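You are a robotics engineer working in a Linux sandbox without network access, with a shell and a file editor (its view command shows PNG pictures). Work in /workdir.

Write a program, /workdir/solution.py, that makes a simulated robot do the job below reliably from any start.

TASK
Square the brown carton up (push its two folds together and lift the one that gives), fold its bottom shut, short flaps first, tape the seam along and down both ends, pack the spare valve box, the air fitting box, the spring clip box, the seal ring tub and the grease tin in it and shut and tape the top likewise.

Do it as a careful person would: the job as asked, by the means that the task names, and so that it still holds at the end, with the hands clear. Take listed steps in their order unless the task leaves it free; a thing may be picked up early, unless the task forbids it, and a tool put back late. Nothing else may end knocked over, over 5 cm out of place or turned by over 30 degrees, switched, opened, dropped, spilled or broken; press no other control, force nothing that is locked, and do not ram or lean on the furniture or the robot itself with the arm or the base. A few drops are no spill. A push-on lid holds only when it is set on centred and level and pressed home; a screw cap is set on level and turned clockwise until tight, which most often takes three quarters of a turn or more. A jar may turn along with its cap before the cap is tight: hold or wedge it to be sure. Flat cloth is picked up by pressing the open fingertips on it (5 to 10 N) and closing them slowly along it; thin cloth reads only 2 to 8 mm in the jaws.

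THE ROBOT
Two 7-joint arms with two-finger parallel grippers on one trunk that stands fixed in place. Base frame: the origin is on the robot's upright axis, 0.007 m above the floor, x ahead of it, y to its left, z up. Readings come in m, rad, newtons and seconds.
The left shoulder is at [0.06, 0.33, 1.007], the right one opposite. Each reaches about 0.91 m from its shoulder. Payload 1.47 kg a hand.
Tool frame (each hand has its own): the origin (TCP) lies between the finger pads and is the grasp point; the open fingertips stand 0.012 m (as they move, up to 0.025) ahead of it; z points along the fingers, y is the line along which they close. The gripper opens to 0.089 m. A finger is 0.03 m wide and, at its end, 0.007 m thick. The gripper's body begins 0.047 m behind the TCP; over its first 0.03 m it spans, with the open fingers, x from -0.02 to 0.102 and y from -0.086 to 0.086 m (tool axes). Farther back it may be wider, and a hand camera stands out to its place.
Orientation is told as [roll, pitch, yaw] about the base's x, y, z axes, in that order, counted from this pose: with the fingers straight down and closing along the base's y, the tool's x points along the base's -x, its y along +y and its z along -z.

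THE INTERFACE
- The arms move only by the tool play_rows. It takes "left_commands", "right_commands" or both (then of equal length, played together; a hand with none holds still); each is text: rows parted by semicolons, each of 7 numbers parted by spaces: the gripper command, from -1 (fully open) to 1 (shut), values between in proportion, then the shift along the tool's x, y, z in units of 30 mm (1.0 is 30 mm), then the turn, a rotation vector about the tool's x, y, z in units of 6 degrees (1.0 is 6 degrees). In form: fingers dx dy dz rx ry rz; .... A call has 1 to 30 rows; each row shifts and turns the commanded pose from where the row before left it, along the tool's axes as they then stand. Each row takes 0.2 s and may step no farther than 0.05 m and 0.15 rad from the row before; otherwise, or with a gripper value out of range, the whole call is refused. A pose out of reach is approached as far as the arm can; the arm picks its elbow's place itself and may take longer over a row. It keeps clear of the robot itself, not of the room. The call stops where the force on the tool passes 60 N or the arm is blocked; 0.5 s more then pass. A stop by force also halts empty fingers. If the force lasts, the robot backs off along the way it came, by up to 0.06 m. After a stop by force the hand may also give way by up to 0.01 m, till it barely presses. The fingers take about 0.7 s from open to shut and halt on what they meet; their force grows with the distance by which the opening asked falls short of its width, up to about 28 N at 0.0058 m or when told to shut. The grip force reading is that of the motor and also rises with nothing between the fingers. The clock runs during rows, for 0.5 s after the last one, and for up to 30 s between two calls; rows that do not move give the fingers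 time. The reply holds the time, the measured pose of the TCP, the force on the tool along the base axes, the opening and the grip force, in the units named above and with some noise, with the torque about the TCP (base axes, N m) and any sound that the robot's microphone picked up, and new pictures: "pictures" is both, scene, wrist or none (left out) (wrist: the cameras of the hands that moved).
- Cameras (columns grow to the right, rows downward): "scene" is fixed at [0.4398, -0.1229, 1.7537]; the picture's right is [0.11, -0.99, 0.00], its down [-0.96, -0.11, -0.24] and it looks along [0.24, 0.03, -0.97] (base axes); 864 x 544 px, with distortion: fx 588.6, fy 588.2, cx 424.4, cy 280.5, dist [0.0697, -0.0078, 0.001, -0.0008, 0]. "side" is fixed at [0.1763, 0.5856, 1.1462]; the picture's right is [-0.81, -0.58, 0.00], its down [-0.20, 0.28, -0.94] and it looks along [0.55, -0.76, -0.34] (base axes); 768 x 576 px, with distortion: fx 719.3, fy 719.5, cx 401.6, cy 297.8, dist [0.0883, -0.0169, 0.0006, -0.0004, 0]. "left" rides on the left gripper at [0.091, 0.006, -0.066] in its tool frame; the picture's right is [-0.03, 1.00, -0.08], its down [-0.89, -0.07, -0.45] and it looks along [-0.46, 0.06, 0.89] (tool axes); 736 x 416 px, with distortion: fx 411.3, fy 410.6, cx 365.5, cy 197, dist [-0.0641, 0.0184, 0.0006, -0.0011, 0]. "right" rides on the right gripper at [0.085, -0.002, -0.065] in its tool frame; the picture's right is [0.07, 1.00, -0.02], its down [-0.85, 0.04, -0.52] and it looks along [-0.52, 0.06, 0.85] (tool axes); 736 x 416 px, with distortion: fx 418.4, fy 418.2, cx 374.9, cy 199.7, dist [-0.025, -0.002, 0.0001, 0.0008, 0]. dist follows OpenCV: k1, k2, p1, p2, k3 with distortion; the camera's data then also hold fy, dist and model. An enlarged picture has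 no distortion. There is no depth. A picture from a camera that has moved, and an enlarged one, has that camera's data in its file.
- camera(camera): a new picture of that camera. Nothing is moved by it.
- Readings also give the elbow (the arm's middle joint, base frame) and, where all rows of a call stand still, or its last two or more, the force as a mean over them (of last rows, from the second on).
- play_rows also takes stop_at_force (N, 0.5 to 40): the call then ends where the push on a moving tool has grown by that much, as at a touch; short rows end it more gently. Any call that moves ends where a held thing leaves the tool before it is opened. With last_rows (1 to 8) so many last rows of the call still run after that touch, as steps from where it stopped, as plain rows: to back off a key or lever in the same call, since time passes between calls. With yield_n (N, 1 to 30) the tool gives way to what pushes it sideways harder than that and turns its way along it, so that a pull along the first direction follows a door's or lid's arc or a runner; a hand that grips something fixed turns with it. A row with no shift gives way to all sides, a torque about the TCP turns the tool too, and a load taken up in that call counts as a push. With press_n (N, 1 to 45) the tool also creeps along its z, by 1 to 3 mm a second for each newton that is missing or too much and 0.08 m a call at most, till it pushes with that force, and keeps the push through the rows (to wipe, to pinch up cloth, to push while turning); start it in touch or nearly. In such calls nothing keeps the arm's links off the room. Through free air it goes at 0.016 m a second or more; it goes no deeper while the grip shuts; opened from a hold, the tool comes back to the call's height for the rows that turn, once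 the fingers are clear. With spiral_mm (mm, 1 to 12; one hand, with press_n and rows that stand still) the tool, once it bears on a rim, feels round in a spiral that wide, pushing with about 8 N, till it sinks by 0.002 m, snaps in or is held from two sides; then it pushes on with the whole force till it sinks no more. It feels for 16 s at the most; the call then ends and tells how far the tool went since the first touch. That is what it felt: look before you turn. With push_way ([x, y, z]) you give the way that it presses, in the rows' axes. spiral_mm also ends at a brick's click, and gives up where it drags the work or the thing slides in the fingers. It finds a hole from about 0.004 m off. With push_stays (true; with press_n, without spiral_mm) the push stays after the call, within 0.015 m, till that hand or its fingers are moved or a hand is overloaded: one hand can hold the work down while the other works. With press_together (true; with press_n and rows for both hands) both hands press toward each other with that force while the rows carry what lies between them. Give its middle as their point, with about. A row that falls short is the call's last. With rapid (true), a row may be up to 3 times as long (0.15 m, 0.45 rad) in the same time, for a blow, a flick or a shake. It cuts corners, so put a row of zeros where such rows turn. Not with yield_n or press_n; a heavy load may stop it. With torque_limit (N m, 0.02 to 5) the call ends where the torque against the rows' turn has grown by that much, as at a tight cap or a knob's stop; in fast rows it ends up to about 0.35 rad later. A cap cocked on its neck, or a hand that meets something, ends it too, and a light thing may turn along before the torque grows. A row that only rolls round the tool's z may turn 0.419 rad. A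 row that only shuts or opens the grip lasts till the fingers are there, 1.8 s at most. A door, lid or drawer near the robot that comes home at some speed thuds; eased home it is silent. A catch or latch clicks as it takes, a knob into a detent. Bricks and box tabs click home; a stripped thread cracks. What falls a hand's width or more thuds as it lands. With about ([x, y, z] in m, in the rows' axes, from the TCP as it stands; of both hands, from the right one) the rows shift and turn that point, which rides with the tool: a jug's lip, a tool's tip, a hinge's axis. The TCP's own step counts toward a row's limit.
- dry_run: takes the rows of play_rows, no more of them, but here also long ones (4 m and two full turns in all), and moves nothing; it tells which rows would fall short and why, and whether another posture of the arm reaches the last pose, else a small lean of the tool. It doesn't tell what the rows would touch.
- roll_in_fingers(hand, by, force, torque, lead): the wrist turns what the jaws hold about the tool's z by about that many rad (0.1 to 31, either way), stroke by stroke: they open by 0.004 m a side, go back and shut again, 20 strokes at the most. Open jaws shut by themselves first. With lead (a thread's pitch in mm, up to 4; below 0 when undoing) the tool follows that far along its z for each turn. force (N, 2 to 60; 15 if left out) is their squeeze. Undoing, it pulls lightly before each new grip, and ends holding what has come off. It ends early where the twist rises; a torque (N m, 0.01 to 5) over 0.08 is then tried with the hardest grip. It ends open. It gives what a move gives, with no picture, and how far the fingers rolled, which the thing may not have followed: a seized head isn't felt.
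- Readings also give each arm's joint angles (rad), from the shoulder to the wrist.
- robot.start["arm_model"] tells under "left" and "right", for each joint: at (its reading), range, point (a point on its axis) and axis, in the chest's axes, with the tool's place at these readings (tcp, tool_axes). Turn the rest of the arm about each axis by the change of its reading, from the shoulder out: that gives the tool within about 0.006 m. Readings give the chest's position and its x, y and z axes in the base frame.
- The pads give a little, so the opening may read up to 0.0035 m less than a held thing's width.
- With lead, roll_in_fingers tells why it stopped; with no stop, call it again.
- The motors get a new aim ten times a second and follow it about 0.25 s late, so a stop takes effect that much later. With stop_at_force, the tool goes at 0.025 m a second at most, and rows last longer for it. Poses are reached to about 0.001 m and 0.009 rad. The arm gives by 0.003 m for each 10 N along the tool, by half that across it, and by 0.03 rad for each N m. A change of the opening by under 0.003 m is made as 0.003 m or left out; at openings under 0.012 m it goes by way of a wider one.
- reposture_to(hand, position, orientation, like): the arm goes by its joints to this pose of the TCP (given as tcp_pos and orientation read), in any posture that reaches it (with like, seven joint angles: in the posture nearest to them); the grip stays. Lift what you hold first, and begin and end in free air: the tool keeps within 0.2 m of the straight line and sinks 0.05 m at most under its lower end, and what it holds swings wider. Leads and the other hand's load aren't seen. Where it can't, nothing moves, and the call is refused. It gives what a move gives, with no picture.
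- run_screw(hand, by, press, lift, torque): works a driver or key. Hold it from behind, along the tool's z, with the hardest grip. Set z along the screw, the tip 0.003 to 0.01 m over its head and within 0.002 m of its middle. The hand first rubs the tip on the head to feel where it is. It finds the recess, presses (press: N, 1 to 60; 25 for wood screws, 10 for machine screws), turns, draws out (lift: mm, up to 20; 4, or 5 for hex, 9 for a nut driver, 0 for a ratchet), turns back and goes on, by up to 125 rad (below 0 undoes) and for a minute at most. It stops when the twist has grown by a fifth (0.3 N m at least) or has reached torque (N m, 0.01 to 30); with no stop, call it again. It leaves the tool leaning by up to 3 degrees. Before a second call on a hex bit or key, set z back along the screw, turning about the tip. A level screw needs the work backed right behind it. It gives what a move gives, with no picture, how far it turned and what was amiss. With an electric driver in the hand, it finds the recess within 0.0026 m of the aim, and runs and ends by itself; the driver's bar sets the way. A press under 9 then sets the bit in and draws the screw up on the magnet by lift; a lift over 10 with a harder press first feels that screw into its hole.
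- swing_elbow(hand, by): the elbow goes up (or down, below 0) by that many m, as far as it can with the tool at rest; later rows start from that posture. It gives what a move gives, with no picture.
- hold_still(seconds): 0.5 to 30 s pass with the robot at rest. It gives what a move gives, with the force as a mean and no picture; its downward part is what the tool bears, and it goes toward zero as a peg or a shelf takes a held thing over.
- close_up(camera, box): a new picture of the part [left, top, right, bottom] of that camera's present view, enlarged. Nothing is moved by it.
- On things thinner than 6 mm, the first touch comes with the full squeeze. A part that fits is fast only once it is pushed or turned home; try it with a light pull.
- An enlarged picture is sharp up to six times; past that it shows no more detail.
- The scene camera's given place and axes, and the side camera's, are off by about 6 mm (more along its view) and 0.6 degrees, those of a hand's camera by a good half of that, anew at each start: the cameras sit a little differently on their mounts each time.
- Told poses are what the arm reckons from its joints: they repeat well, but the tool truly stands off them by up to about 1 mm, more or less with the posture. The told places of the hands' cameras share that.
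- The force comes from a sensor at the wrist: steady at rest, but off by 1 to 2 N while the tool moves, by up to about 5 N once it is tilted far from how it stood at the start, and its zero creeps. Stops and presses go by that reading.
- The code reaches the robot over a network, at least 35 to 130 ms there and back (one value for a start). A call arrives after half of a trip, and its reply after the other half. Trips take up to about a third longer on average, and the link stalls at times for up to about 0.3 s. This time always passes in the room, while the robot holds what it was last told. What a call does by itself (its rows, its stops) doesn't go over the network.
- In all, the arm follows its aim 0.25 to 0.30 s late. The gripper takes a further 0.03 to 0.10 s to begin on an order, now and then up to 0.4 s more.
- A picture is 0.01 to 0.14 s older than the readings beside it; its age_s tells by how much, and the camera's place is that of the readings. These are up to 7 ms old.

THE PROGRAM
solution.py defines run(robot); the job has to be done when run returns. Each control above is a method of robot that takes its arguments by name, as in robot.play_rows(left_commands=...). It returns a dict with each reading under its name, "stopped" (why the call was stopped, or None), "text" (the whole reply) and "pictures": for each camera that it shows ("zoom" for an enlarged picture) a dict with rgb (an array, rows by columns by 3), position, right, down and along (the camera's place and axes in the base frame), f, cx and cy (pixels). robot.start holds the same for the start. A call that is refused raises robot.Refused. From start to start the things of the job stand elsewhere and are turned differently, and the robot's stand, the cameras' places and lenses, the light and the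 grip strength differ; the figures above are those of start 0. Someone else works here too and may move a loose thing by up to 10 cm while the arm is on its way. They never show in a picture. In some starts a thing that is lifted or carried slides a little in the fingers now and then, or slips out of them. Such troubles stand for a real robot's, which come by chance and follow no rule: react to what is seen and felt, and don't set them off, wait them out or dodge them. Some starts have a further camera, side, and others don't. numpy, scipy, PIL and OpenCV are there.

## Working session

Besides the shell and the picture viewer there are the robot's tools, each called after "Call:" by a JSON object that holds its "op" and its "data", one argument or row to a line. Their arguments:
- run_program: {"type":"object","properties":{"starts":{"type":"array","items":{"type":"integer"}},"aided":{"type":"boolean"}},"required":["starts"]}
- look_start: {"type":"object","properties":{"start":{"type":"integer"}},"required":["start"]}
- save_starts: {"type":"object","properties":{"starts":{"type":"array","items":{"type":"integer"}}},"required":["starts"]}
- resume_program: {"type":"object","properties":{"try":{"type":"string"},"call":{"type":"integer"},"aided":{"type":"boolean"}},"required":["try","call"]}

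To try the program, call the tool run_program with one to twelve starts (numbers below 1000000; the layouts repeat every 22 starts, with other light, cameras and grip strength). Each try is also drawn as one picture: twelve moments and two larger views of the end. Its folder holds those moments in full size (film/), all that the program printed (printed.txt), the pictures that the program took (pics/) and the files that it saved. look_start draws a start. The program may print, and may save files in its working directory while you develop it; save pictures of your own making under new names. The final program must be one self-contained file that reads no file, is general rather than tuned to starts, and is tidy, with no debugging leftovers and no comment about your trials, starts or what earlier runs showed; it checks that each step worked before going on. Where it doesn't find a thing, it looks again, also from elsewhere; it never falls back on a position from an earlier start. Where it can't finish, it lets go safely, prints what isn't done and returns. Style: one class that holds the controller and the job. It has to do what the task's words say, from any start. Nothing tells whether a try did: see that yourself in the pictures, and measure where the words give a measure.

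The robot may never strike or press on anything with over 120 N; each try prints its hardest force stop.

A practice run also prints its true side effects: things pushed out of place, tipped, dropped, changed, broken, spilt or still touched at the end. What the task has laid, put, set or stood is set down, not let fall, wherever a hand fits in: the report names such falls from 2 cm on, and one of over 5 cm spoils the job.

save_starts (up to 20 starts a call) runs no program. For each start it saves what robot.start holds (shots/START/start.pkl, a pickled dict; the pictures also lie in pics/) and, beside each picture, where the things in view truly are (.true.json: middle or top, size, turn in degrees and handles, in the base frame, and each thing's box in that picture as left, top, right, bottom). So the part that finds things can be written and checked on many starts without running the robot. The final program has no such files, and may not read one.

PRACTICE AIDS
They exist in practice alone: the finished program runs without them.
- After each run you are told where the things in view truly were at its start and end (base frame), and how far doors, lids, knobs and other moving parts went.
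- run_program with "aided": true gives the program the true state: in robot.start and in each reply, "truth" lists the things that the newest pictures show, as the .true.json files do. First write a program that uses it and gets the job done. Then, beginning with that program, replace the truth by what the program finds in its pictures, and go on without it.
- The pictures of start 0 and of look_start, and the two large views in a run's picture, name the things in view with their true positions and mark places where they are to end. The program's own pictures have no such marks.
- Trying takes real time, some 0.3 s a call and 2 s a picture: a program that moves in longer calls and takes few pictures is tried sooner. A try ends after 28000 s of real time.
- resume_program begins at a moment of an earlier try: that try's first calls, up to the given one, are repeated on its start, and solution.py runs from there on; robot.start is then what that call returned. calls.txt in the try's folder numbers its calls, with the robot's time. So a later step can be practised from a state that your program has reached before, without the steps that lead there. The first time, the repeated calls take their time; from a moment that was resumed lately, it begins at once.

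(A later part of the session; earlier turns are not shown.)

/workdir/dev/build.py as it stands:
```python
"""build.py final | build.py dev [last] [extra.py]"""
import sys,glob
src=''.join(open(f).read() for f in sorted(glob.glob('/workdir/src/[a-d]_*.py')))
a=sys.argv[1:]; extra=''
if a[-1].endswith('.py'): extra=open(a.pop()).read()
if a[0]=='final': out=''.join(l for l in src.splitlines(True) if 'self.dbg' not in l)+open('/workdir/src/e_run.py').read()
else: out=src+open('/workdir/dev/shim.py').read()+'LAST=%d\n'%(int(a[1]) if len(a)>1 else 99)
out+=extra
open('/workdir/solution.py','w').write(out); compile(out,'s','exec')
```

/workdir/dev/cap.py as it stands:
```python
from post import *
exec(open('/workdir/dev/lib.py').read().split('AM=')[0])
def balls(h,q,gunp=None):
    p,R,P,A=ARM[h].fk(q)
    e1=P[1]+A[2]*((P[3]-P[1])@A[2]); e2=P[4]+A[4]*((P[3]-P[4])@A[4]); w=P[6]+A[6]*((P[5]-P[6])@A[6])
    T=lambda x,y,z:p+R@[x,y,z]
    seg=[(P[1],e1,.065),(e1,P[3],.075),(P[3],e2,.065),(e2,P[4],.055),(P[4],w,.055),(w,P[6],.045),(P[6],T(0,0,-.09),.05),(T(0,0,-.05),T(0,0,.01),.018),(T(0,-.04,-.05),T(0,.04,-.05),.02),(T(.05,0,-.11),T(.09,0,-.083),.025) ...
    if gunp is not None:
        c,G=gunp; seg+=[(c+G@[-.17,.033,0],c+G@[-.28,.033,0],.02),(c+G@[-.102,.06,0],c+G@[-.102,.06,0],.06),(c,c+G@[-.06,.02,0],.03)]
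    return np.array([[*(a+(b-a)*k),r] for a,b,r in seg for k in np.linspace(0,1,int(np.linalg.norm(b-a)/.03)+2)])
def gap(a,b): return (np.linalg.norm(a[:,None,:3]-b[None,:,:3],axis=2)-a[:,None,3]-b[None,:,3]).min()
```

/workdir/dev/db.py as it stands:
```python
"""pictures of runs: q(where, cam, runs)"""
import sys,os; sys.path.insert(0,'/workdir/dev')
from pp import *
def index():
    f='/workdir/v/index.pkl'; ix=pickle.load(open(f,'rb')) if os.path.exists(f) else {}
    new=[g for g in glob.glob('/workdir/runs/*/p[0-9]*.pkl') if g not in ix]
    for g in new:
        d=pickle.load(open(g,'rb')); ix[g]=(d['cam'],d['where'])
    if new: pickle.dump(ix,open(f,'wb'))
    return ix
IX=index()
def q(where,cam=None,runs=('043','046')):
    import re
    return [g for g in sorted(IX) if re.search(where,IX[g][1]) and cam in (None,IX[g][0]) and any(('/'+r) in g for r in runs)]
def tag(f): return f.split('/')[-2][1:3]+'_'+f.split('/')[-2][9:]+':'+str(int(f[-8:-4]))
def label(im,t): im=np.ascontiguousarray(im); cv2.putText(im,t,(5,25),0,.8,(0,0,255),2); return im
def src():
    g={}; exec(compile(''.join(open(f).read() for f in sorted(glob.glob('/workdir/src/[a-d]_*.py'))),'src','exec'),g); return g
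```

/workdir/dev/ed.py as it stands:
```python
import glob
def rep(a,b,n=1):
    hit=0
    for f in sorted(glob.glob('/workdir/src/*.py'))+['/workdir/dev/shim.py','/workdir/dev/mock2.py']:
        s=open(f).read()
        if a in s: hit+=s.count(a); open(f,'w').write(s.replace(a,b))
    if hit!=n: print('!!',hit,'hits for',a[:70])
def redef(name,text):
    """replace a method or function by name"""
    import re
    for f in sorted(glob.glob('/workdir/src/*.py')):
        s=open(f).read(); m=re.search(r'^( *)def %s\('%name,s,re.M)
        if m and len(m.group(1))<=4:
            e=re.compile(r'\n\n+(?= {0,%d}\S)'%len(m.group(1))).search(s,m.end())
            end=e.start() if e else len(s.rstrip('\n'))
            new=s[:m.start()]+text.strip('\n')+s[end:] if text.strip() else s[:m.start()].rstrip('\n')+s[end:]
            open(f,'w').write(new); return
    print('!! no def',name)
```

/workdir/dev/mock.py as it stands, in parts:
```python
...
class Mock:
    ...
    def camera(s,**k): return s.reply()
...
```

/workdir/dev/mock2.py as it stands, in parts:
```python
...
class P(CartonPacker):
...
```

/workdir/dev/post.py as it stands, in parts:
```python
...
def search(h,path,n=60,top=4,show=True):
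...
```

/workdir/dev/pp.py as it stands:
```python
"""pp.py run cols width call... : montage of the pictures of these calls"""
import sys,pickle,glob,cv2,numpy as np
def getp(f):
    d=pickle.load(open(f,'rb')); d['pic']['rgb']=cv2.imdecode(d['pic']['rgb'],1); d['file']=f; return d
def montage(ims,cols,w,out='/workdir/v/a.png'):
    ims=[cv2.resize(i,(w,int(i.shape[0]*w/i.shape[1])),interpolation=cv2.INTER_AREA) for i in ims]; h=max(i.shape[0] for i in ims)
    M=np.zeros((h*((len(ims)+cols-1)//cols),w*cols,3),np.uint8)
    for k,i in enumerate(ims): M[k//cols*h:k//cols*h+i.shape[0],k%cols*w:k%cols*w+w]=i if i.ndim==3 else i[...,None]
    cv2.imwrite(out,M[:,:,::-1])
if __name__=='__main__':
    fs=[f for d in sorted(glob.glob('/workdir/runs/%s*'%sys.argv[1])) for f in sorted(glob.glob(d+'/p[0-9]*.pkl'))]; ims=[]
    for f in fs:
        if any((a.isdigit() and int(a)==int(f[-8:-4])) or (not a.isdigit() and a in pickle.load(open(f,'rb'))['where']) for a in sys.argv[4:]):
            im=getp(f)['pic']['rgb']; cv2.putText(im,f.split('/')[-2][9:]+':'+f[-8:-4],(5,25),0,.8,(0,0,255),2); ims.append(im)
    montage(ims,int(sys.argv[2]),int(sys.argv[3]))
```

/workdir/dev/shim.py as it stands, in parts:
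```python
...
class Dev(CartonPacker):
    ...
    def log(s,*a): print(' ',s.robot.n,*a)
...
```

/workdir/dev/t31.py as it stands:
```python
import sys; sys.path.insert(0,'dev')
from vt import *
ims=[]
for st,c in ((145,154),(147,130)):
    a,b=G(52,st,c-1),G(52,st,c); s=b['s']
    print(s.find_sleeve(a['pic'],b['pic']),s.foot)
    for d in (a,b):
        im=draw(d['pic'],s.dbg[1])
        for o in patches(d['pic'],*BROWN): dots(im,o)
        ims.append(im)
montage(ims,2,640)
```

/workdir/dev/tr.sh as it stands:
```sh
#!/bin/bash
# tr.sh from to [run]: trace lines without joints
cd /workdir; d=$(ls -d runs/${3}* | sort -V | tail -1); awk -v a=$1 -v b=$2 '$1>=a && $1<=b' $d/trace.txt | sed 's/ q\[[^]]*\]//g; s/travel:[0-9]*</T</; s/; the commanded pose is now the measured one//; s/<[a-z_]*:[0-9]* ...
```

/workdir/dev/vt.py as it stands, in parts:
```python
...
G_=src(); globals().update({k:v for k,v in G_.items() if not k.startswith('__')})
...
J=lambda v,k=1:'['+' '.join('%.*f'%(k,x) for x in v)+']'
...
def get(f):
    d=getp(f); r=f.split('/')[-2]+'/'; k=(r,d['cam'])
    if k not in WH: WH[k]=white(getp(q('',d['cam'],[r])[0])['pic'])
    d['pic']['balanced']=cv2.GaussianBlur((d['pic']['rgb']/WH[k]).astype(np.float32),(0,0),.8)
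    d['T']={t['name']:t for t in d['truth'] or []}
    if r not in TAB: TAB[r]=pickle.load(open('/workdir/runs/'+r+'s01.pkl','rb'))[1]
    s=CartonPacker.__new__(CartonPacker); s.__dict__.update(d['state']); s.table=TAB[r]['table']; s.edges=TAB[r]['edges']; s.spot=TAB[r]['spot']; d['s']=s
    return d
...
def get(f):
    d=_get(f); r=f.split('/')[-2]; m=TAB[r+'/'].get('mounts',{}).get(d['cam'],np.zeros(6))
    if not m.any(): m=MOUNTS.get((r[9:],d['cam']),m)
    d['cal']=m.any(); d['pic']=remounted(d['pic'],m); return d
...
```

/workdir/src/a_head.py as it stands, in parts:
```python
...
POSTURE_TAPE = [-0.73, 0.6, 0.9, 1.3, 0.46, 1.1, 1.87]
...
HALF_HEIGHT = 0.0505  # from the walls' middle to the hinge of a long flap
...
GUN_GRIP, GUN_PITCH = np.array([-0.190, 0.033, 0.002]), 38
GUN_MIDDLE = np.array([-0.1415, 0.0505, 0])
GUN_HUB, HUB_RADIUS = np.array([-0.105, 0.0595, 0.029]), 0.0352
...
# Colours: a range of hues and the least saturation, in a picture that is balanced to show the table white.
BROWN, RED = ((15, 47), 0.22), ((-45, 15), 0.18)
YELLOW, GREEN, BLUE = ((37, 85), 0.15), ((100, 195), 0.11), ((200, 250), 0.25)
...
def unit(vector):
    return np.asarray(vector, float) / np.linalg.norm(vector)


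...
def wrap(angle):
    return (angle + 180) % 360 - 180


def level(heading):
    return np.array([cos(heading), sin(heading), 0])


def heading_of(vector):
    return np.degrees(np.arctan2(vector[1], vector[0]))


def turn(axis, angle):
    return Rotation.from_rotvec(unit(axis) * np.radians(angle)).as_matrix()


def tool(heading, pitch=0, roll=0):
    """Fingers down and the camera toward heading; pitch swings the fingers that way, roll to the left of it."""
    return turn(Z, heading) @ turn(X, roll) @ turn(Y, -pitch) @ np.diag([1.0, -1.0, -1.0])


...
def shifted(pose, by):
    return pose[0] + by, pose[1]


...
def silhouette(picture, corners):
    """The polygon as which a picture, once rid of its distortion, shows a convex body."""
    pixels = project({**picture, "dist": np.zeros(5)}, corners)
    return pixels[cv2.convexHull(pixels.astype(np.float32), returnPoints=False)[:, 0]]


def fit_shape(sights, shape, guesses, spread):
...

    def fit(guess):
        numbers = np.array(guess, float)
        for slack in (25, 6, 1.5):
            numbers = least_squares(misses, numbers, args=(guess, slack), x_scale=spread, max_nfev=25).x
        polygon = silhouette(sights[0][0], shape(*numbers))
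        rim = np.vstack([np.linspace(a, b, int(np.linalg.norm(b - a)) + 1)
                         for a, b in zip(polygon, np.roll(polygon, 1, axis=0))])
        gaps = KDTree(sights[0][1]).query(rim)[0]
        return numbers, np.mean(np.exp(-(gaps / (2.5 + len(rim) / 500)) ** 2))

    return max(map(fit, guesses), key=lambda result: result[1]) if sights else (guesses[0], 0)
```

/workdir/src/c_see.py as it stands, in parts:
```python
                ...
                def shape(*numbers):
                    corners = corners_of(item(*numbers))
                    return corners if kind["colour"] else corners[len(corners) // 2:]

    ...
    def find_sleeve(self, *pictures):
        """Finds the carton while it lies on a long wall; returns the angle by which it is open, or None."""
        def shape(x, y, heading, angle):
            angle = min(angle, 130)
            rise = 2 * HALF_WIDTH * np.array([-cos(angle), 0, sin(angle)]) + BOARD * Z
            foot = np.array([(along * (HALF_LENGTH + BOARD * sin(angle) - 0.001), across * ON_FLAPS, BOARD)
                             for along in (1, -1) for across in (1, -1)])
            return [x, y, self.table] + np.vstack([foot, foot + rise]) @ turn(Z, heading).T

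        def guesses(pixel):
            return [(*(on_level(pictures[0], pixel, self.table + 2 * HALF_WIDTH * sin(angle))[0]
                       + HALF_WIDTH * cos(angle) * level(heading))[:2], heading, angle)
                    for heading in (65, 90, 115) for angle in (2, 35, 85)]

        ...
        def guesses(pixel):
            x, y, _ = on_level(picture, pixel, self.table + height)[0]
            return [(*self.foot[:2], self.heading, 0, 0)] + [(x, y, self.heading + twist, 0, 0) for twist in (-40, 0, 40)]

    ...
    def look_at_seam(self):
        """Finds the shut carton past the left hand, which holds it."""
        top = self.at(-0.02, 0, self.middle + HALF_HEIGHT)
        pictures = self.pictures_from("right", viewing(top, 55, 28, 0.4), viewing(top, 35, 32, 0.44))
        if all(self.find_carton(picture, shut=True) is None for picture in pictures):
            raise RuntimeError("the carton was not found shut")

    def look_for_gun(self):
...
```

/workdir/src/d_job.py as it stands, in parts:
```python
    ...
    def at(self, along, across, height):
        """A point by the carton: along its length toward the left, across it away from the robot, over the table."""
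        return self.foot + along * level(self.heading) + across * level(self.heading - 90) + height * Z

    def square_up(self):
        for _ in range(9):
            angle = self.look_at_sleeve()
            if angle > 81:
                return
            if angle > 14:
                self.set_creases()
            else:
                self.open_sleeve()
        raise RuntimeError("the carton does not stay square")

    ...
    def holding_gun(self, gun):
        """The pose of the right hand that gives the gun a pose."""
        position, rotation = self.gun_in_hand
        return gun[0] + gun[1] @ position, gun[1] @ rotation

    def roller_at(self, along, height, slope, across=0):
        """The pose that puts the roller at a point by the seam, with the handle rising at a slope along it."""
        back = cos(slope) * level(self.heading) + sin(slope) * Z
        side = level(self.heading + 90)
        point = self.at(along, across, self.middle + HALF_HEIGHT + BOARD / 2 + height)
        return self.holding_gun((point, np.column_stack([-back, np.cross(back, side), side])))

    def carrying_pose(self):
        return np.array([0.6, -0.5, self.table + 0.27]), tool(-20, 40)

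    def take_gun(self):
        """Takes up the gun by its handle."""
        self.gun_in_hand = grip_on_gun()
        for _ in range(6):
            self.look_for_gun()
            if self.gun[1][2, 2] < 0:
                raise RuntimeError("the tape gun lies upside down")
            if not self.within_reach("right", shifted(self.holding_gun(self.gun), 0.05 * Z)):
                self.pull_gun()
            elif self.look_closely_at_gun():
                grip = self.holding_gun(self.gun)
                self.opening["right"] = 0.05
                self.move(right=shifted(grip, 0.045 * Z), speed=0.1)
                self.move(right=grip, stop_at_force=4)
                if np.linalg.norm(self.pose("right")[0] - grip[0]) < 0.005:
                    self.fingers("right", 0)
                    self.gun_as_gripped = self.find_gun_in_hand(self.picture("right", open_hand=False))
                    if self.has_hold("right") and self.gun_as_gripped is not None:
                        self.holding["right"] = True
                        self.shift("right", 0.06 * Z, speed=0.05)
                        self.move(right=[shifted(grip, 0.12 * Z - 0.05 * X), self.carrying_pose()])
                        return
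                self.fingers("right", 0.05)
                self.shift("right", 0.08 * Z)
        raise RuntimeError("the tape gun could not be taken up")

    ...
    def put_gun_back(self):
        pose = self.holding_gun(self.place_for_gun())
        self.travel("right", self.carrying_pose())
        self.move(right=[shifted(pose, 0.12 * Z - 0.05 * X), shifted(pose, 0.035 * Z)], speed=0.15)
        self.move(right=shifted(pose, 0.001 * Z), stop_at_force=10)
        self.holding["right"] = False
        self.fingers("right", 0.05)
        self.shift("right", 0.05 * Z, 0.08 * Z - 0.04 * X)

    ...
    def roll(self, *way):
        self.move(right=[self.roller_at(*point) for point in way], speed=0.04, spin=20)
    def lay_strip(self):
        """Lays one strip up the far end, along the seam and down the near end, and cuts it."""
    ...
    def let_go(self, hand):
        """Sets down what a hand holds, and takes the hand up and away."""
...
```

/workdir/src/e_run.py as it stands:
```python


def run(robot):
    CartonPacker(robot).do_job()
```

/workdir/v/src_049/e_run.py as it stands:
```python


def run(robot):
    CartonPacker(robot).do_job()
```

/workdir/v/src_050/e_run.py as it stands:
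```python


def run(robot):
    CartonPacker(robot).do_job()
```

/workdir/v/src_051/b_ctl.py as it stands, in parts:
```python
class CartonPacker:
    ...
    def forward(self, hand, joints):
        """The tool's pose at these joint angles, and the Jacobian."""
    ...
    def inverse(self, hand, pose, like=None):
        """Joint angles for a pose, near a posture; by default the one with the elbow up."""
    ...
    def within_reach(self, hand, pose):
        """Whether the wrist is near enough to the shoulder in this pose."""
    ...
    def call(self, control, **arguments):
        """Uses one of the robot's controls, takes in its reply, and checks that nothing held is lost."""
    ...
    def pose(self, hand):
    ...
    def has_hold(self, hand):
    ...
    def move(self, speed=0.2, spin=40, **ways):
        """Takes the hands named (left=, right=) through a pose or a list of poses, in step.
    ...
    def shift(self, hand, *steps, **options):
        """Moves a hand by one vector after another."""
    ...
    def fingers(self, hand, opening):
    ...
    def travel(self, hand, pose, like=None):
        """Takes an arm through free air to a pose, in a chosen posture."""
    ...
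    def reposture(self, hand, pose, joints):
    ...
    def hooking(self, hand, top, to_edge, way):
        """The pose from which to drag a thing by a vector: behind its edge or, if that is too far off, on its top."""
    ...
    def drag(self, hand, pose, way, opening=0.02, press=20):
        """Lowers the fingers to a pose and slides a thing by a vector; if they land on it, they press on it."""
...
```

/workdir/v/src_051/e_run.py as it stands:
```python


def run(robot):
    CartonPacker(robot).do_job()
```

View /workdir/v/a.png

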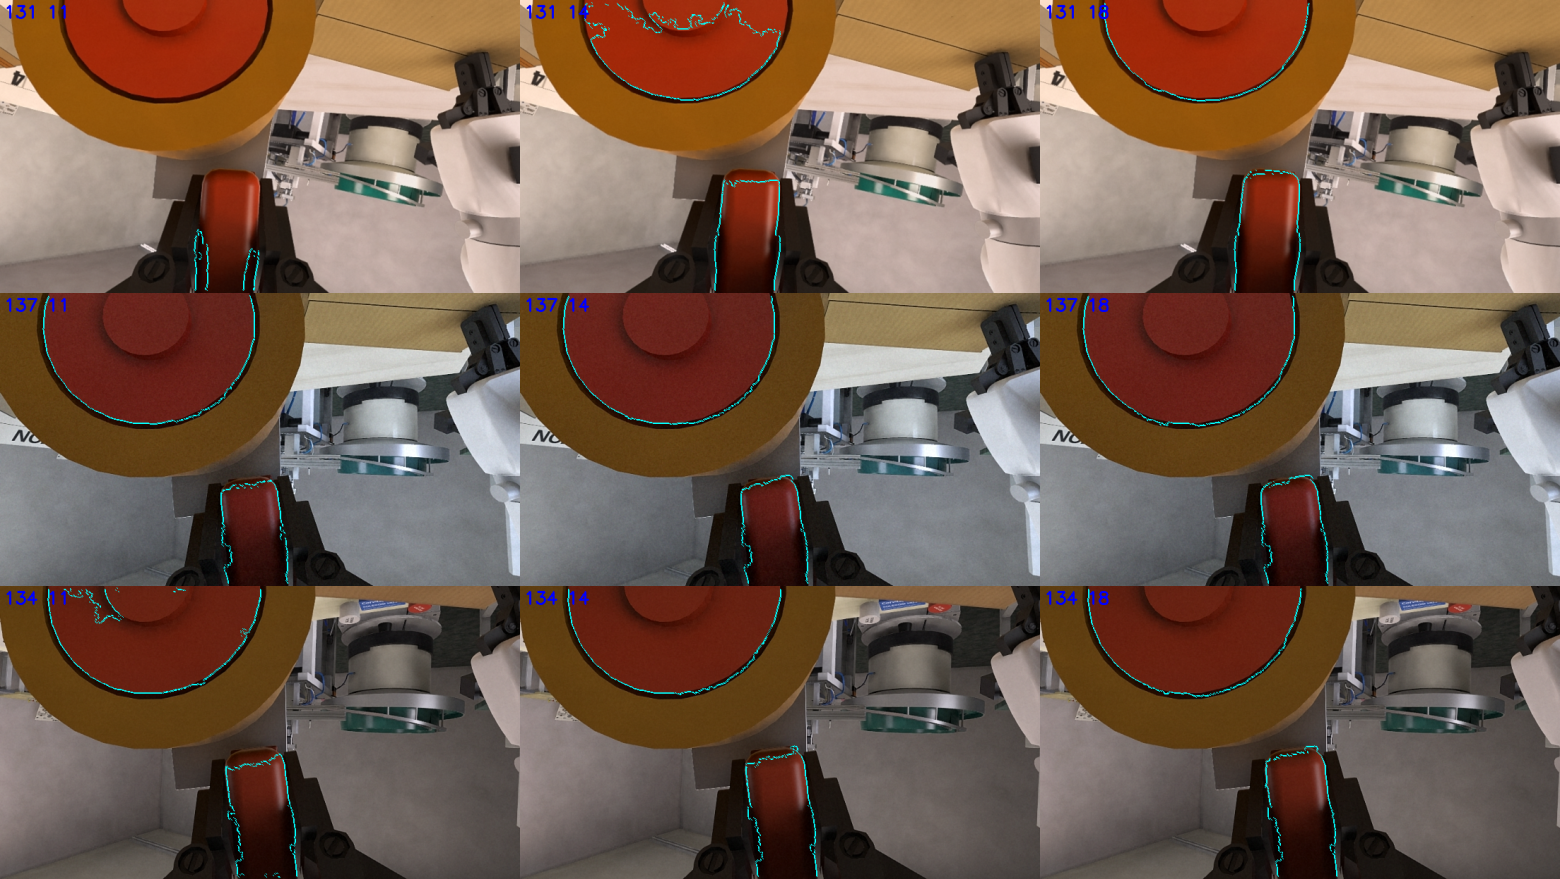

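```bash
cd /workdir && sed -i 's/G(52,st,c-1)/G(52,st,c-2)/' dev/t31.py && python3 dev/t31.py
```

```text
77.08573444813211 [ 0.62 -0.04  0.76]
76.33116096114637 [ 0.65 -0.    0.76]
```

View /workdir/v/a.png

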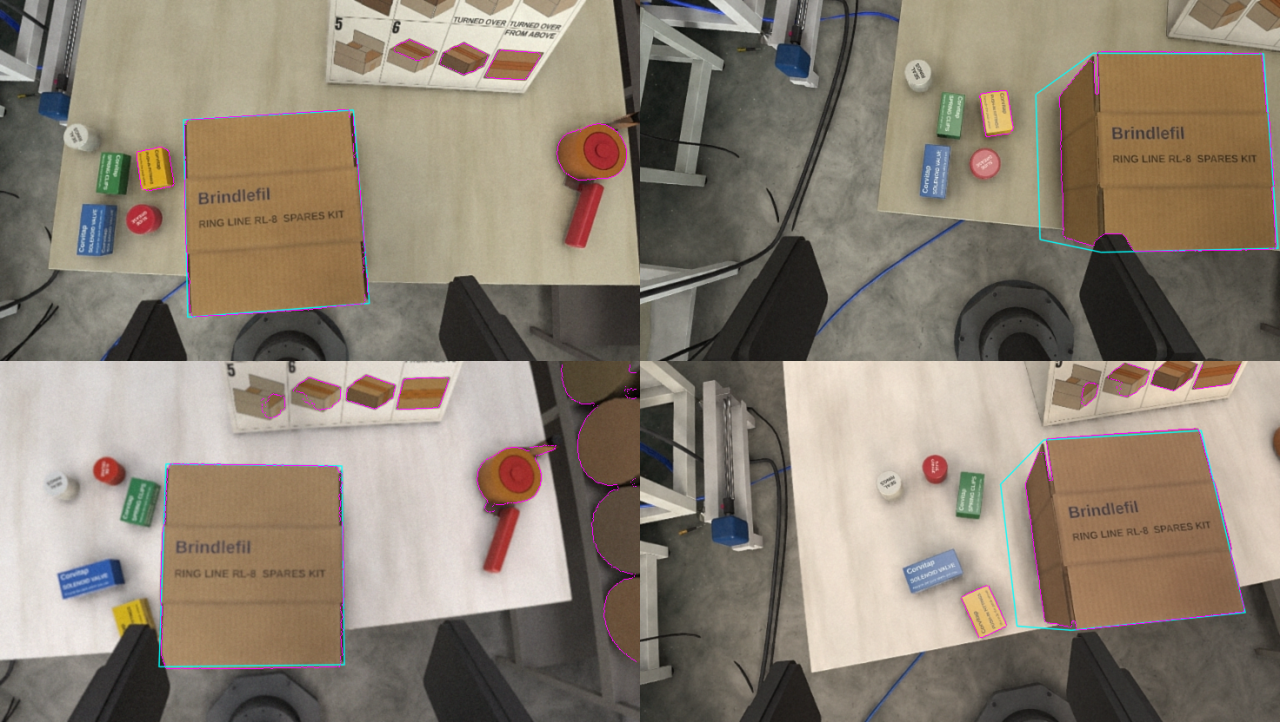

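```bash
cd /workdir && python3 - <<'E'
import sys; sys.path.insert(0,'dev')
from ed import *
rep('''    def fit(guess):
        numbers = np.array(guess, float)
        for slack in (25, 6, 1.5):
            numbers = least_squares(misses, numbers, args=(guess, slack), x_scale=spread, max_nfev=25).x
        polygon = silhouette(sights[0][0], shape(*numbers))
        rim = np.vstack([np.linspace(a, b, int(np.linalg.norm(b - a)) + 1)
                         for a, b in zip(polygon, np.roll(polygon, 1, axis=0))])
        gaps = KDTree(sights[0][1]).query(rim)[0]
        return numbers, np.mean(np.exp(-(gaps / (2.5 + len(rim) / 500)) ** 2))

    return max(map(fit, guesses), key=lambda result: result[1]) if sights else (guesses[0], 0)''','''    def fit(guess):
        numbers = np.array(guess, float)
        for slack in (25, 6, 1.5):
            numbers = least_squares(misses, numbers, args=(guess, slack), x_scale=spread, max_nfev=25).x
        return numbers

    def share(numbers, picture, outline):
        polygon = silhouette(picture, shape(*numbers))
        rim = np.vstack([np.linspace(a, b, int(np.linalg.norm(b - a)) + 1)
                         for a, b in zip(polygon, np.roll(polygon, 1, axis=0))])
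        gaps = KDTree(outline).query(rim)[0]
        return np.mean(np.exp(-(gaps / (2.5 + len(rim) / 500)) ** 2))

    if not sights:
        return guesses[0], 0
    best = max(map(fit, guesses), key=lambda numbers: sum(share(numbers, *sight) for sight in sights))
    return best, share(best, *sights[0])''')
rep('((15, 47), 0.22)','((15, 45), 0.22)')
E
cat > dev/t32.py <<'E'
"""sleeve regression"""
import sys; sys.path.insert(0,'dev')
from vt import *
from multiprocessing import Pool
cv2.setNumThreads(1)
if len(sys.argv)>1: G_['BROWN']=((15,int(sys.argv[1])),.22)
fs=q('^look_at_sleeve',None,('049','050','051','052'))
def job(i):
    a,b=get(fs[i-1]),get(fs[i]); s=b['s']; r=s.find_sleeve(a['pic'],b['pic'])
    T={**a['T'],**b['T']}; t=[v['now'] if 'back' not in k else 180-v['now'] for k,v in T.items() if 'wall' in k]
    return tag(fs[i]),r,t[0] if t else 2,s.dbg[0]
with Pool(2) as P: R=P.map(job,[i for i,f in enumerate(fs) if IX[f][0]=='left' and 'get_bear' not in IX[f][1]])
print(len(R),[(r[0],r[1] and round(r[1]),r[2],round(float(r[3]),2)) for r in R if r[1] is None or abs(r[1]-r[2])>3.5 or r[3]<.6])
E
python3 dev/t32.py; python3 dev/t32.py 70
```

```text
201 [('49_116:128', 18, 2, 0.85), ('49_123:106', -2, 2, 0.9), ('49_123:120', -3, 2, 0.92), ('49_123:137', 35, 38.400000000000006, 0.71), ('49_123:154', 92, 93.3, 0.59), ('50_125:111', 37, 2, 0.73), ('50_125:128', 92, 2, 0.69), ('50_126:137', 39, 2, 0.91), ('50_126:154', 93, 2, 0.91), ('50_127:106', 38, 2, 0.88), ('50_127:123', 95, 2, 0.67), ('50_128:478', 12, 2, 0.91), ('50_128:497', 30, 2, 0.87), ('50_128:514', 94, 2, 0.9), ('50_129:158', 30, 2, 0.89), ('50_129:175', 94, 2, 0.83), ('50_130:132', 37, 2, 0.77), ('50_130:149', 95, 2, 0.65), ('50_134:202', 38, 2, 0.87), ('50_134:219', 92, 2, 0.93), ('50_136:114', 38,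 2, 0.79), ('50_136:131', 94, 2, 0.67), ('50_146:152', 39, 2, 0.86), ('50_146:169', 93, 2, 0.87), ('52_142:118', -2, 2, 0.89), ('52_145:174', None, 29.8, 0.21), ('52_145:183', 29, 2, 0.85), ('52_145:189', 29, 2, 0.85), ('52_145:195', 29, 2, 0.85), ('52_147:150', None, 43.0, 0.24), ('52_147:159', 26, 2, 0.78), ('52_147:165', 26, 2, 0.79), ('52_147:171', 26, 2, 0.77)]
201 [('49_116:128', 18, 2, 0.85), ('49_123:106', -2, 2, 0.9), ('49_123:120', -3, 2, 0.92), ('49_123:137', 35, 38.400000000000006, 0.71), ('49_123:154', 92, 93.3, 0.59), ('50_125:111', 37, 2, 0.73), ('50_125:128', 93, 2, 0.7), ('50_126:137', 39, 2, 0.91), ('50_126:154', 93, 2, 0.91), ('50_127:106', 38, 2, 0.88), ('50_127:123', 95, 2, 0.67), ('50_128:478', 12, 2, 0.91), ('50_128:497', 30, 2, 0.87), ('50_128:514', 94, 2, 0.9), ('50_129:158', 30, 2, 0.89), ('50_129:175', 94, 2, 0.83), ('50_130:132', 37, 2, 0.77), ('50_130:149', 95, 2, 0.65), ('50_134:202', 38, 2, 0.87), ('50_134:219', 92, 2, 0.93), ('50_136:114', 38, 2, 0.79), ('50_136:131', 94, 2, 0.67), ('50_146:152', 39, 2, 0.86), ('50_146:169', 93, 2, 0.87), ('52_142:118', -2, 2, 0.89), ('52_145:174', None, 29.8, 0.19), ('52_145:183', 29, 2, 0.85), ('52_145:189', 29, 2, 0.85), ('52_145:195', 29, 2, 0.85), ('52_147:150', None, 43.0, 0.09), ('52_147:159', 26, 2, 0.78), ('52_147:165', 26, 2, 0.79), ('52_147:171', 26, 2, 0.77)]
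```

```bash
cd /workdir && python3 - <<'E'
import glob,re
n=0
for d in sorted(glob.glob('runs/04[89]_*')+glob.glob('runs/05*_*')):
    n+=1
    tr={int(l.split()[0]):l for l in open(d+'/trace.txt') if l[0].isdigit()}
    for l in open(d+'/log.txt'):
        if l.startswith('!') and 'slipped' in l:
            c=int(l.split()[1]); h=l.split()[4]
            g=max(k for k in tr if k<c and re.search(r' (pick|take_gun):\d+',tr[k]) and (k+1 in tr and 'fingers' in tr[k+1] ))
            while 'fingers' in tr[g+1]: g+=1
            print(d[5:],h,c,'dt',int(tr[c].split()[1])-int(tr[g].split()[1]),l.split()[-1][:30],re.search(h[0]+r' p\[.*?\]',tr[c]).group(0))
print(n)
E
dev/tr.sh 204 208 052_start139 | cut -c1-250; python3 dev/pp.py 052_start139 2 640 210 216
```

```text
049_start112 left 399 dt 3 put_in:1491<pack_item:1461<pac l p[540 198 1012]
049_start114 right 178 dt 8 travel:484<lay_strip:1389<tape r p[668 -394 1074]
049_start116 left 423 dt 1 pick:983<pack_item:1460<pack:1 l p[746 194 872]
050_start130 left 55 dt 1 pick:987<put_aside:956<<genexp l p[586 104 856]
050_start134 left 88 dt 1 pick:987<put_aside:956<<genexp l p[663 -14 873]
050_start134 left 437 dt 3 put_in:1501<pack_item:1471<pac l p[683 189 1040]
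051_start128 left 82 dt 4 park:1024<put_aside:967<<genex l p[748 218 870]
051_start128 left 357 dt 3 put_in:1532<pack_item:1502<pac l p[549 191 1042]
051_start132 left 344 dt 2 pick:997<pack_item:1501<pack:1 l p[666 224 860]
052_start139 left 54 dt 4 park:1032<put_aside:970<<genex l p[727 223 876]
052_start139 right 208 dt 8 travel:487<lay_strip:1441<tape r p[677 -350 1106]
052_start151 right 195 dt 9 travel:487<lay_strip:1441<tape r p[707 -263 1156]
052_start151 left 381 dt 5 put_in:1549<pack_item:1517<pac l p[689 190 1035]
46
204 383 fingers:475 l p[567 -53 975] F[-3.1 3.5 19.1] o0.0/19 r p[704 -648 794] F[-2.7 -0.3 1.8] o22.1/28 
205 383 take_gun:1355<tape_seam:1482 right
206 386 take_gun:1358<tape_seam:1482 l p[567 -53 975] F[-3.8 3.6 19.7] o0.0/19 r p[706 -647 855] F[-2.5 -1.0 -2.4] o22.1/28 
207 388 take_gun:1359<tape_seam:1482 l p[567 -53 976] F[-2.7 2.7 19.0] o0.0/19 r p[599 -501 1033] F[-1.9 -1.3 -3.3] o22.1/28 
208 391 T r p[677 -350 1106] F[-1.1 -0.5 3.1] o0.0/20 stopped (right hand): the held thing left the tool
```

View /workdir/v/a.png

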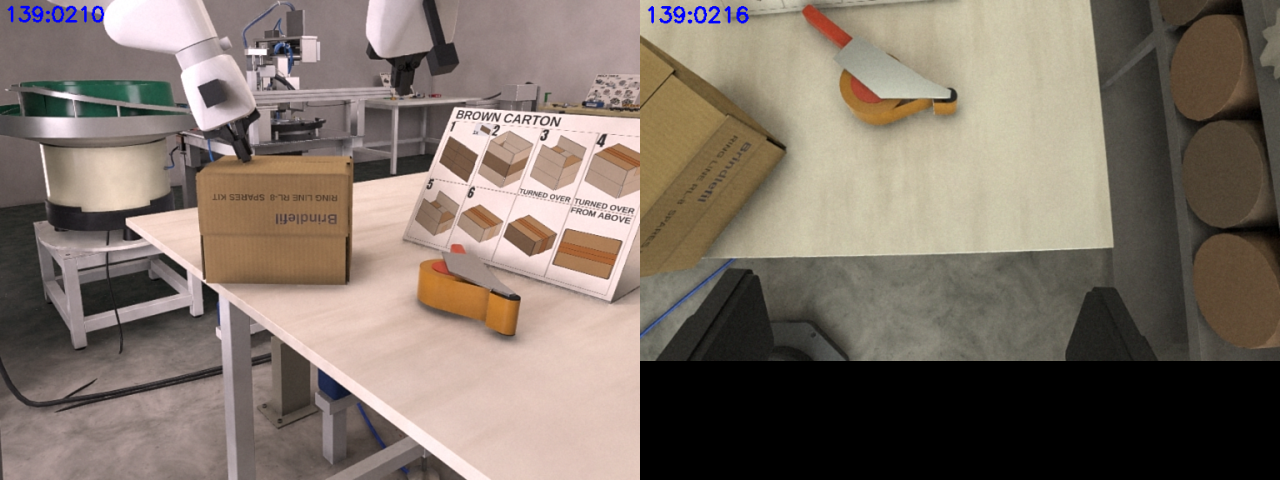

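```bash
cd /workdir; cat dev/mock2.py | cut -c1-260
```

```text
"""kinematic dry run of the whole job on saved layouts: mock2.py starts..."""
import sys,time,glob,os,traceback; sys.path.insert(0,'/workdir/dev')
from mock import Mock,load,np
from cap import balls,gap
exec(''.join(open(f).read() for f in sorted(glob.glob('/workdir/src/[a-d]_*.py'))))
# front edge x at y=0, slope deg, left edge y at x=.6
E={0:(.495,2,.47),1:(.52,5,.47),2:(.485,-4,.40),3:(.49,0,.42),4:(.495,0,.44),5:(.545,-2,.42),6:(.485,3,.45),7:(.48,5,.36),8:(.475,3,.5),9:(.51,-4,.38),10:(.50,7,.45),11:(.495,-5,.30),12:(.48,5,.46),13:(.485,-6,.35),14:(.465,-6,.37),15:(.51,6,.5),16:(.495,-4,.4
class M(Mock):
    worst=(9,); marg=(9,)
    def check(s):
        w='<'.join('%s:%d'%(f.name,f.lineno) for f in traceback.extract_stack()[::-1] if f.name not in('check','play_rows','reposture_to','call','move','shift','move_pairs','reposture','travel'))[:50]
        s.worst=min(s.worst,(round(gap(balls('left',s.q['left']),balls('right',s.q['right'])),3),w)); s.marg=min(s.marg,*[(round(s.A[h].margin(s.q[h]),2),h,w) for h in s.q])
    def play_rows(s,**k):
        r=super().play_rows(**k); s.check()
        if 'reach' in r['text']: print('   ',r['text'])
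        return r
    def reposture_to(s,**k): r=super().reposture_to(**k); s.t+=3; s.check(); return r
class P(CartonPacker):
    def picture(s,c,**k): return None
    def calibrate(s,h):
        if h=='left': s.survey(None)
    def find_edges(s,p): x,a,y=np.add(E[N%22],np.random.default_rng(N).normal(0,1,3)*[.008,1,.012]*(N>21)); s.edges=[(level(a),x*cos(a)),(level(a-90),level(a-90)@[.6,y,0])]
    def survey(s,p):
        s.table=TH['grease tin']['foot_top_z'][0]
        for n in ITEMS: t=TH[n]; s.items[n]=dict(foot=np.array([*t['centre'][:2],s.table]),heading=t['yaw'],size=tuple(t['size']),round=ITEMS[n]['round'])
        t=TH['brown carton']; s.foot=np.array([*t['centre'][:2],s.table]); s.heading=t['yaw']+180; s.angle=2
        rg=np.random.default_rng(N)
        for _ in range(99*(N>21)):
            n=rg.choice(list(ITEMS)); it=dict(s.items[n],foot=s.items[n]['foot']+rg.uniform(.05,.1)*level(rg.uniform(0,360))); o=outline_of(it)
            if s.inside_table(o).min()>.01 and min(distance_to(t,o).min() for t in s.others(n)+[s.flat_carton()])>.012: s.items[n]=it; break
        x,y,a={1:(.87,-.55,20),8:(.78,-.53,60),11:(.69,-.72,60),17:(.86,-.5,70),15:(.83,-.53,-20),13:(.7,-.71,-30),2:(.72,-.66,-35),10:(.86,-.5,25)}.get(N%22,(.78,-.57,-20))
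        G=turn(Z,a); s.gun=s.gun_home=np.array([x,y,s.table+.054])-G@GUN_HUB,G
    def find_item(s,p,n): return dict(s.items[n],size=np.array(s.items[n]['size']))
    def find_sleeve(s,*p): return s.angle
    def find_carton(s,*a,**k): return 0
    def find_gun(s,p): return s.gun
    def find_gun_in_hand(s,p): return np.array([0,0,0,7.*s.holding['right']])
    def shows_tape(s,*a): return True
    def has_hold(s,h): return True
    def nudge_sleeve(s): super().nudge_sleeve(); s.foot=s.foot+.04*level(s.heading); print('nudge',end=' ')
    def put_gun_back(s): super().put_gun_back(); s.gun=s.place_for_gun()
    def open_sleeve(s):
        a=s.plan_clasp(); super().open_sleeve(); print('clasp',a,end=' ')
        if a==(0,0): s.angle=29
    def set_creases(s): super().set_creases(); s.angle=85
    def pull(s,n,pt): print('pull',n.split()[1],round(np.linalg.norm(pt-s.items[n]['foot']),2),end=' '); super().pull(n,pt); s.items[n]['foot']=pt
    def park(s,n,p,pi): s.parks+=1; super().park(n,p,pi)
    def pull_gun(s): print('pullgun',end=' '); super().pull_gun(); G=turn(Z,-25)@s.gun[1]; s.gun=s.gun[0]+(s.gun[1]-G)@[-.08,.05,0],G
    def shift(s,h,*a,**k):
        if 'stop_at_force' in k: super().shift(h,a[0]*.45); return True
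        return super().shift(h,*a,**k)
    def roll_on_wall(s,end,sl,*H): s.move(right=[s.roller_at(end*.126,h,sl) for h in H]); return end*.126
    def force(s,h): s.k+=1; return level(s.heading)*s.k*(3 if h=='left' else -3)
    def hold_seam(s): s.seam_held=True
    def roll_on_seam(s,h,*st):
        for a,sl in st: s.roll((a,h,sl))
        return h
    def grip(s,i): s.holding['left']=True
    def roll(s,*w): super().roll(*w); s.sounds=['snap','rip']; return 9
for N in map(int,sys.argv[2:]):
    m=M(N%22); TH=load(N%22)[1]; s=P(m); s.k=0; s.parks=0; t0=time.time()
    try:
        for name,step,_ in s.steps()[:int(sys.argv[1])]: step()
        for h in HANDS: s.let_go(h)
        print(N,'ok',end=' ')
    except RuntimeError as e: print(N,'FAIL',name,e,['%s:%d'%(f.name,f.lineno) for f in traceback.extract_tb(e.__traceback__)][1:5],end=' ')
    print('t %.0f cpu %.0f parks'%(m.t,time.time()-t0),s.parks,*m.worst[:2 if m.worst[0]<.005 else 1],*m.marg[:3 if m.marg[0]<.12 else 1])
```

```bash
cd /workdir && cat > dev/t33.py <<'E'
import sys; sys.path.insert(0,'dev')
from vt import *
for st,c in ((139,205),(149,None)):
  fs=q('^take_gun','right',['052_start%d'%st])
  for f in (fs[0],fs[-1])[:len(fs)]:
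    s=get(f)['s']; print(st,J(s.foot,3),s.middle)
    def gun(pose): p,a=s.gun_in_hand; R=pose[1]@a.T; return pose[0]-R@p,R
    def loc(p): d=p-s.foot; return np.array([d@level(s.heading),d@level(s.heading-90),d[2]])*1e3
    top=s.middle+HALF_HEIGHT
    for name,a,b in (('old',s.carrying_pose(),s.roller_at(-.16,.02,81,-.14)),('new',s.holding_gun((s.at(-.18,-.14,.09),turn(Z,s.heading-90))),s.roller_at(-.17,-.04,81,-.14))):
        qa,qb=s.inverse('right',a),s.inverse('right',b,POSTURE_TAPE)
        print(name,J(qa),J(qb),*['%s%.0f'%(J(loc(g[0]),0),np.degrees(np.arccos(np.clip(g[1][2,2],-1,1)))) for g in (gun(s.forward('right',qa+(qb-qa)*t)[0]) for t in np.linspace(0,1,6))])
E
python3 dev/t33.py
```

```text
139 [0.622 -0.087 0.764] 0.1365
old [-0.3 -0.1 -0.0 2.3 -0.1 0.3 0.1] [-1.1 0.2 1.0 1.6 0.7 0.9 1.7] [-398 -348 275]2 [-398 -365 244]18 [-371 -352 201]36 [-319 -305 165]55 [-246 -228 160]74 [-160 -140 209]90
new [-0.6 0.3 0.2 2.1 0.9 0.8 -2.1] [-1.0 0.3 1.0 1.7 0.7 0.8 1.6] [-180 -140 90]0 [-276 -134 108]21 [-329 -156 108]42 [-323 -178 101]62 [-263 -177 108]79 [-170 -140 149]90
149 [0.666 -0.051 0.753] 0.1365
old [-0.3 -0.1 -0.0 2.3 -0.1 0.2 0.1] [-0.8 0.4 0.9 1.5 0.5 0.8 1.8] [-376 -407 275]2 [-383 -398 248]17 [-364 -366 206]36 [-316 -307 169]55 [-245 -226 162]73 [-160 -140 209]90
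new [-0.6 0.4 0.3 2.0 0.8 0.8 -2.0] [-0.8 0.5 0.9 1.6 0.5 0.7 1.7] [-180 -140 90]0 [-272 -131 106]21 [-322 -149 103]42 [-316 -172 97]61 [-258 -174 105]78 [-170 -140 149]90
149 [0.664 -0.049 0.753] 0.0525
old [-0.3 -0.1 -0.0 2.3 -0.1 0.2 0.1] [-0.8 0.5 0.9 1.6 0.5 0.7 1.6] [-367 -418 275]2 [-372 -406 227]16 [-351 -373 167]35 [-305 -315 113]54 [-237 -233 91]73 [-160 -140 125]90
new [-0.6 0.4 0.2 1.9 0.8 0.8 -2.0] [-0.8 0.6 0.9 1.7 0.5 0.6 1.6] [-180 -140 90]0 [-266 -134 85]21 [-313 -155 64]42 [-308 -178 41]61 [-253 -178 35]78 [-170 -140 65]90
```

```bash
cd /workdir && python3 - <<'E'
import sys; sys.path.insert(0,'dev')
from ed import *
redef('carrying_pose','''
    def carrying_pose(self, height):
        return np.array([0.6, -0.5, self.table + height]), tool(-20, 40)
''')
rep('''shifted(grip, 0.12 * Z - 0.05 * X), self.carrying_pose()]''','''shifted(grip, 0.1 * Z - 0.05 * X), self.carrying_pose(0.16)]''')
rep('''self.travel("right", self.carrying_pose())''','''self.travel("right", self.carrying_pose(0.27))''')
rep('''        for _ in range(6):
            self.look_for_gun()
            if self.gun[1][2, 2] < 0:
                raise RuntimeError("the tape gun lies upside down")
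            if not self.within_reach''','''        for _ in range(9):
            self.look_for_gun()
            origin, axes = self.gun
            if axes[2, 2] < 0 or axes[:, 0] @ level(self.bearing("right", origin + axes @ GUN_GRIP)) < -0.25:
                self.right_gun()
            elif not self.within_reach''')
redef('pull_gun','''
    def pull_gun(self, may_turn=True):
        """Slides the gun nearer: by its handle if it lies crosswise, which turns it too, or else by its roll."""
        origin, axes = self.gun
        outward = level(self.bearing("right", origin + axes @ GUN_HUB))
        crosswise = outward @ axes[:, 1]
        if may_turn and abs(crosswise) > 0.5:
            (x, y, z), to_edge = (-0.215, GUN_GRIP[1], 0.012), 0.014
            way = -0.06 * unit(outward + np.sign(crosswise) * axes[:, 1])
        else:
            (x, y, z), to_edge, way = GUN_HUB, 0.053, -0.07 * outward
        self.drag("right", self.hooking("right", origin + axes @ [x, y, 0] + z * Z, to_edge, way), way)

    def right_gun(self):
        """Lays a gun that has fallen awkwardly hub up, with its handle toward the robot.

        Lifted by the handle's end, it swings down between the fingers, and can then be laid on either side.
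        """
        origin, axes = self.gun
        end, upright = origin + axes @ GUN_END, axes[2, 2] > 0
        bearing = self.bearing("right", end)
        heading = bearing + wrap(heading_of(axes[:, 0] * axes[2, 2]) - bearing)
        pitches = [pitch for pitch in (0, -15, 20, -28, 35, 48)
                   if self.within_reach("right", (end + 0.05 * Z, tool(heading, pitch)))]
        if not pitches:
            self.pull_gun(may_turn=False)
            return
        grip = end, tool(heading, pitches[0])
        self.travel("right", shifted(grip, 0.1 * Z))
        self.opening["right"] = 0.055
        self.move(right=shifted(grip, 0.045 * Z), speed=0.1)
        self.move(right=grip, stop_at_force=4)
        self.fingers("right", 0)
        if not self.has_hold("right"):
            raise RuntimeError("the tape gun's handle was not felt between the fingers")
        roller = self.spot + [0.16, -0.42, 0]
        arc = [(roller + turn(Y, slope) @ [GUN_END[0] - 0.025, 0, 0.032], tool(0, 35 + slope / 3))
               for slope in (70, 60, 45, 30, 15, 5)]
        lifted = shifted(grip, 0.16 * Z + 0.04 * axes[:, 0])
        self.move(right=[lifted, (arc[0][0] + 0.06 * Z, tool(heading, 20 if upright else -20))], speed=0.1)
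        self.move(right=[(arc[0][0] + 0.06 * Z, tool(part * heading)) for part in (0.5, 0)]
                  + [shifted(arc[0], 0.06 * Z)] + arc, speed=0.1)
        self.shift("right", -0.025 * Z, stop_at_force=8)
        self.fingers("right", 0.055)
        self.shift("right", 0.1 * Z)
''')
rep('''GUN_MIDDLE = np.array([-0.1415, 0.0505, 0])''','''GUN_MIDDLE, GUN_END = np.array([-0.1415, 0.0505, 0]), np.array([-0.272, 0.033, 0])''')
E
cat > dev/g3.py <<'E'


_lay=Dev.lay_strip
def lay(s):
    s.drops=getattr(s,'drops',0)+1
    if s.drops>5: return _lay(s)
    rg=np.random.default_rng(int(s.table*1e6)+s.drops)
    qa=np.array(s.now['right_joint angles']); qb=s.inverse('right',s.roller_at(-0.16, 0.02, 81, -0.14), POSTURE_TAPE)
    t=rg.uniform(.45,1); q=qa+t*(qb-qa); s.reposture('right',s.forward('right',q)[0],q); s.log('DROP',round(t,2))
    s.holding['right']=False; s.fingers('right',.06); s.call('hold_still',seconds=1); s.robot.camera(camera='scene'); s.let_go('right')
    s.look_at_seam(); s.take_gun(); s.lay_strip()
Dev.lay_strip=lay
_rg=Dev.right_gun
def rg(s): s.log('RIGHT'); _rg(s)
Dev.right_gun=rg
_pg=Dev.pull_gun
def pg(s,**k): s.log('PULL'); _pg(s,**k)
Dev.pull_gun=pg
E
python3 dev/build.py dev 4 dev/g3.py; grep -h " gun (" runs/05[12]*/log.txt | awk '{print $5}' | tr -d , | sort -n | uniq | tr '\n' ' '
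```

```text
-127 -35 -34 -33 -28 -24 -23 -21 -18 -17 -5 -4 0 1 6 7 10 11 17 18 19 20 21 22 23 24 30 31 32 38 41 44 49 55 67 93 
```

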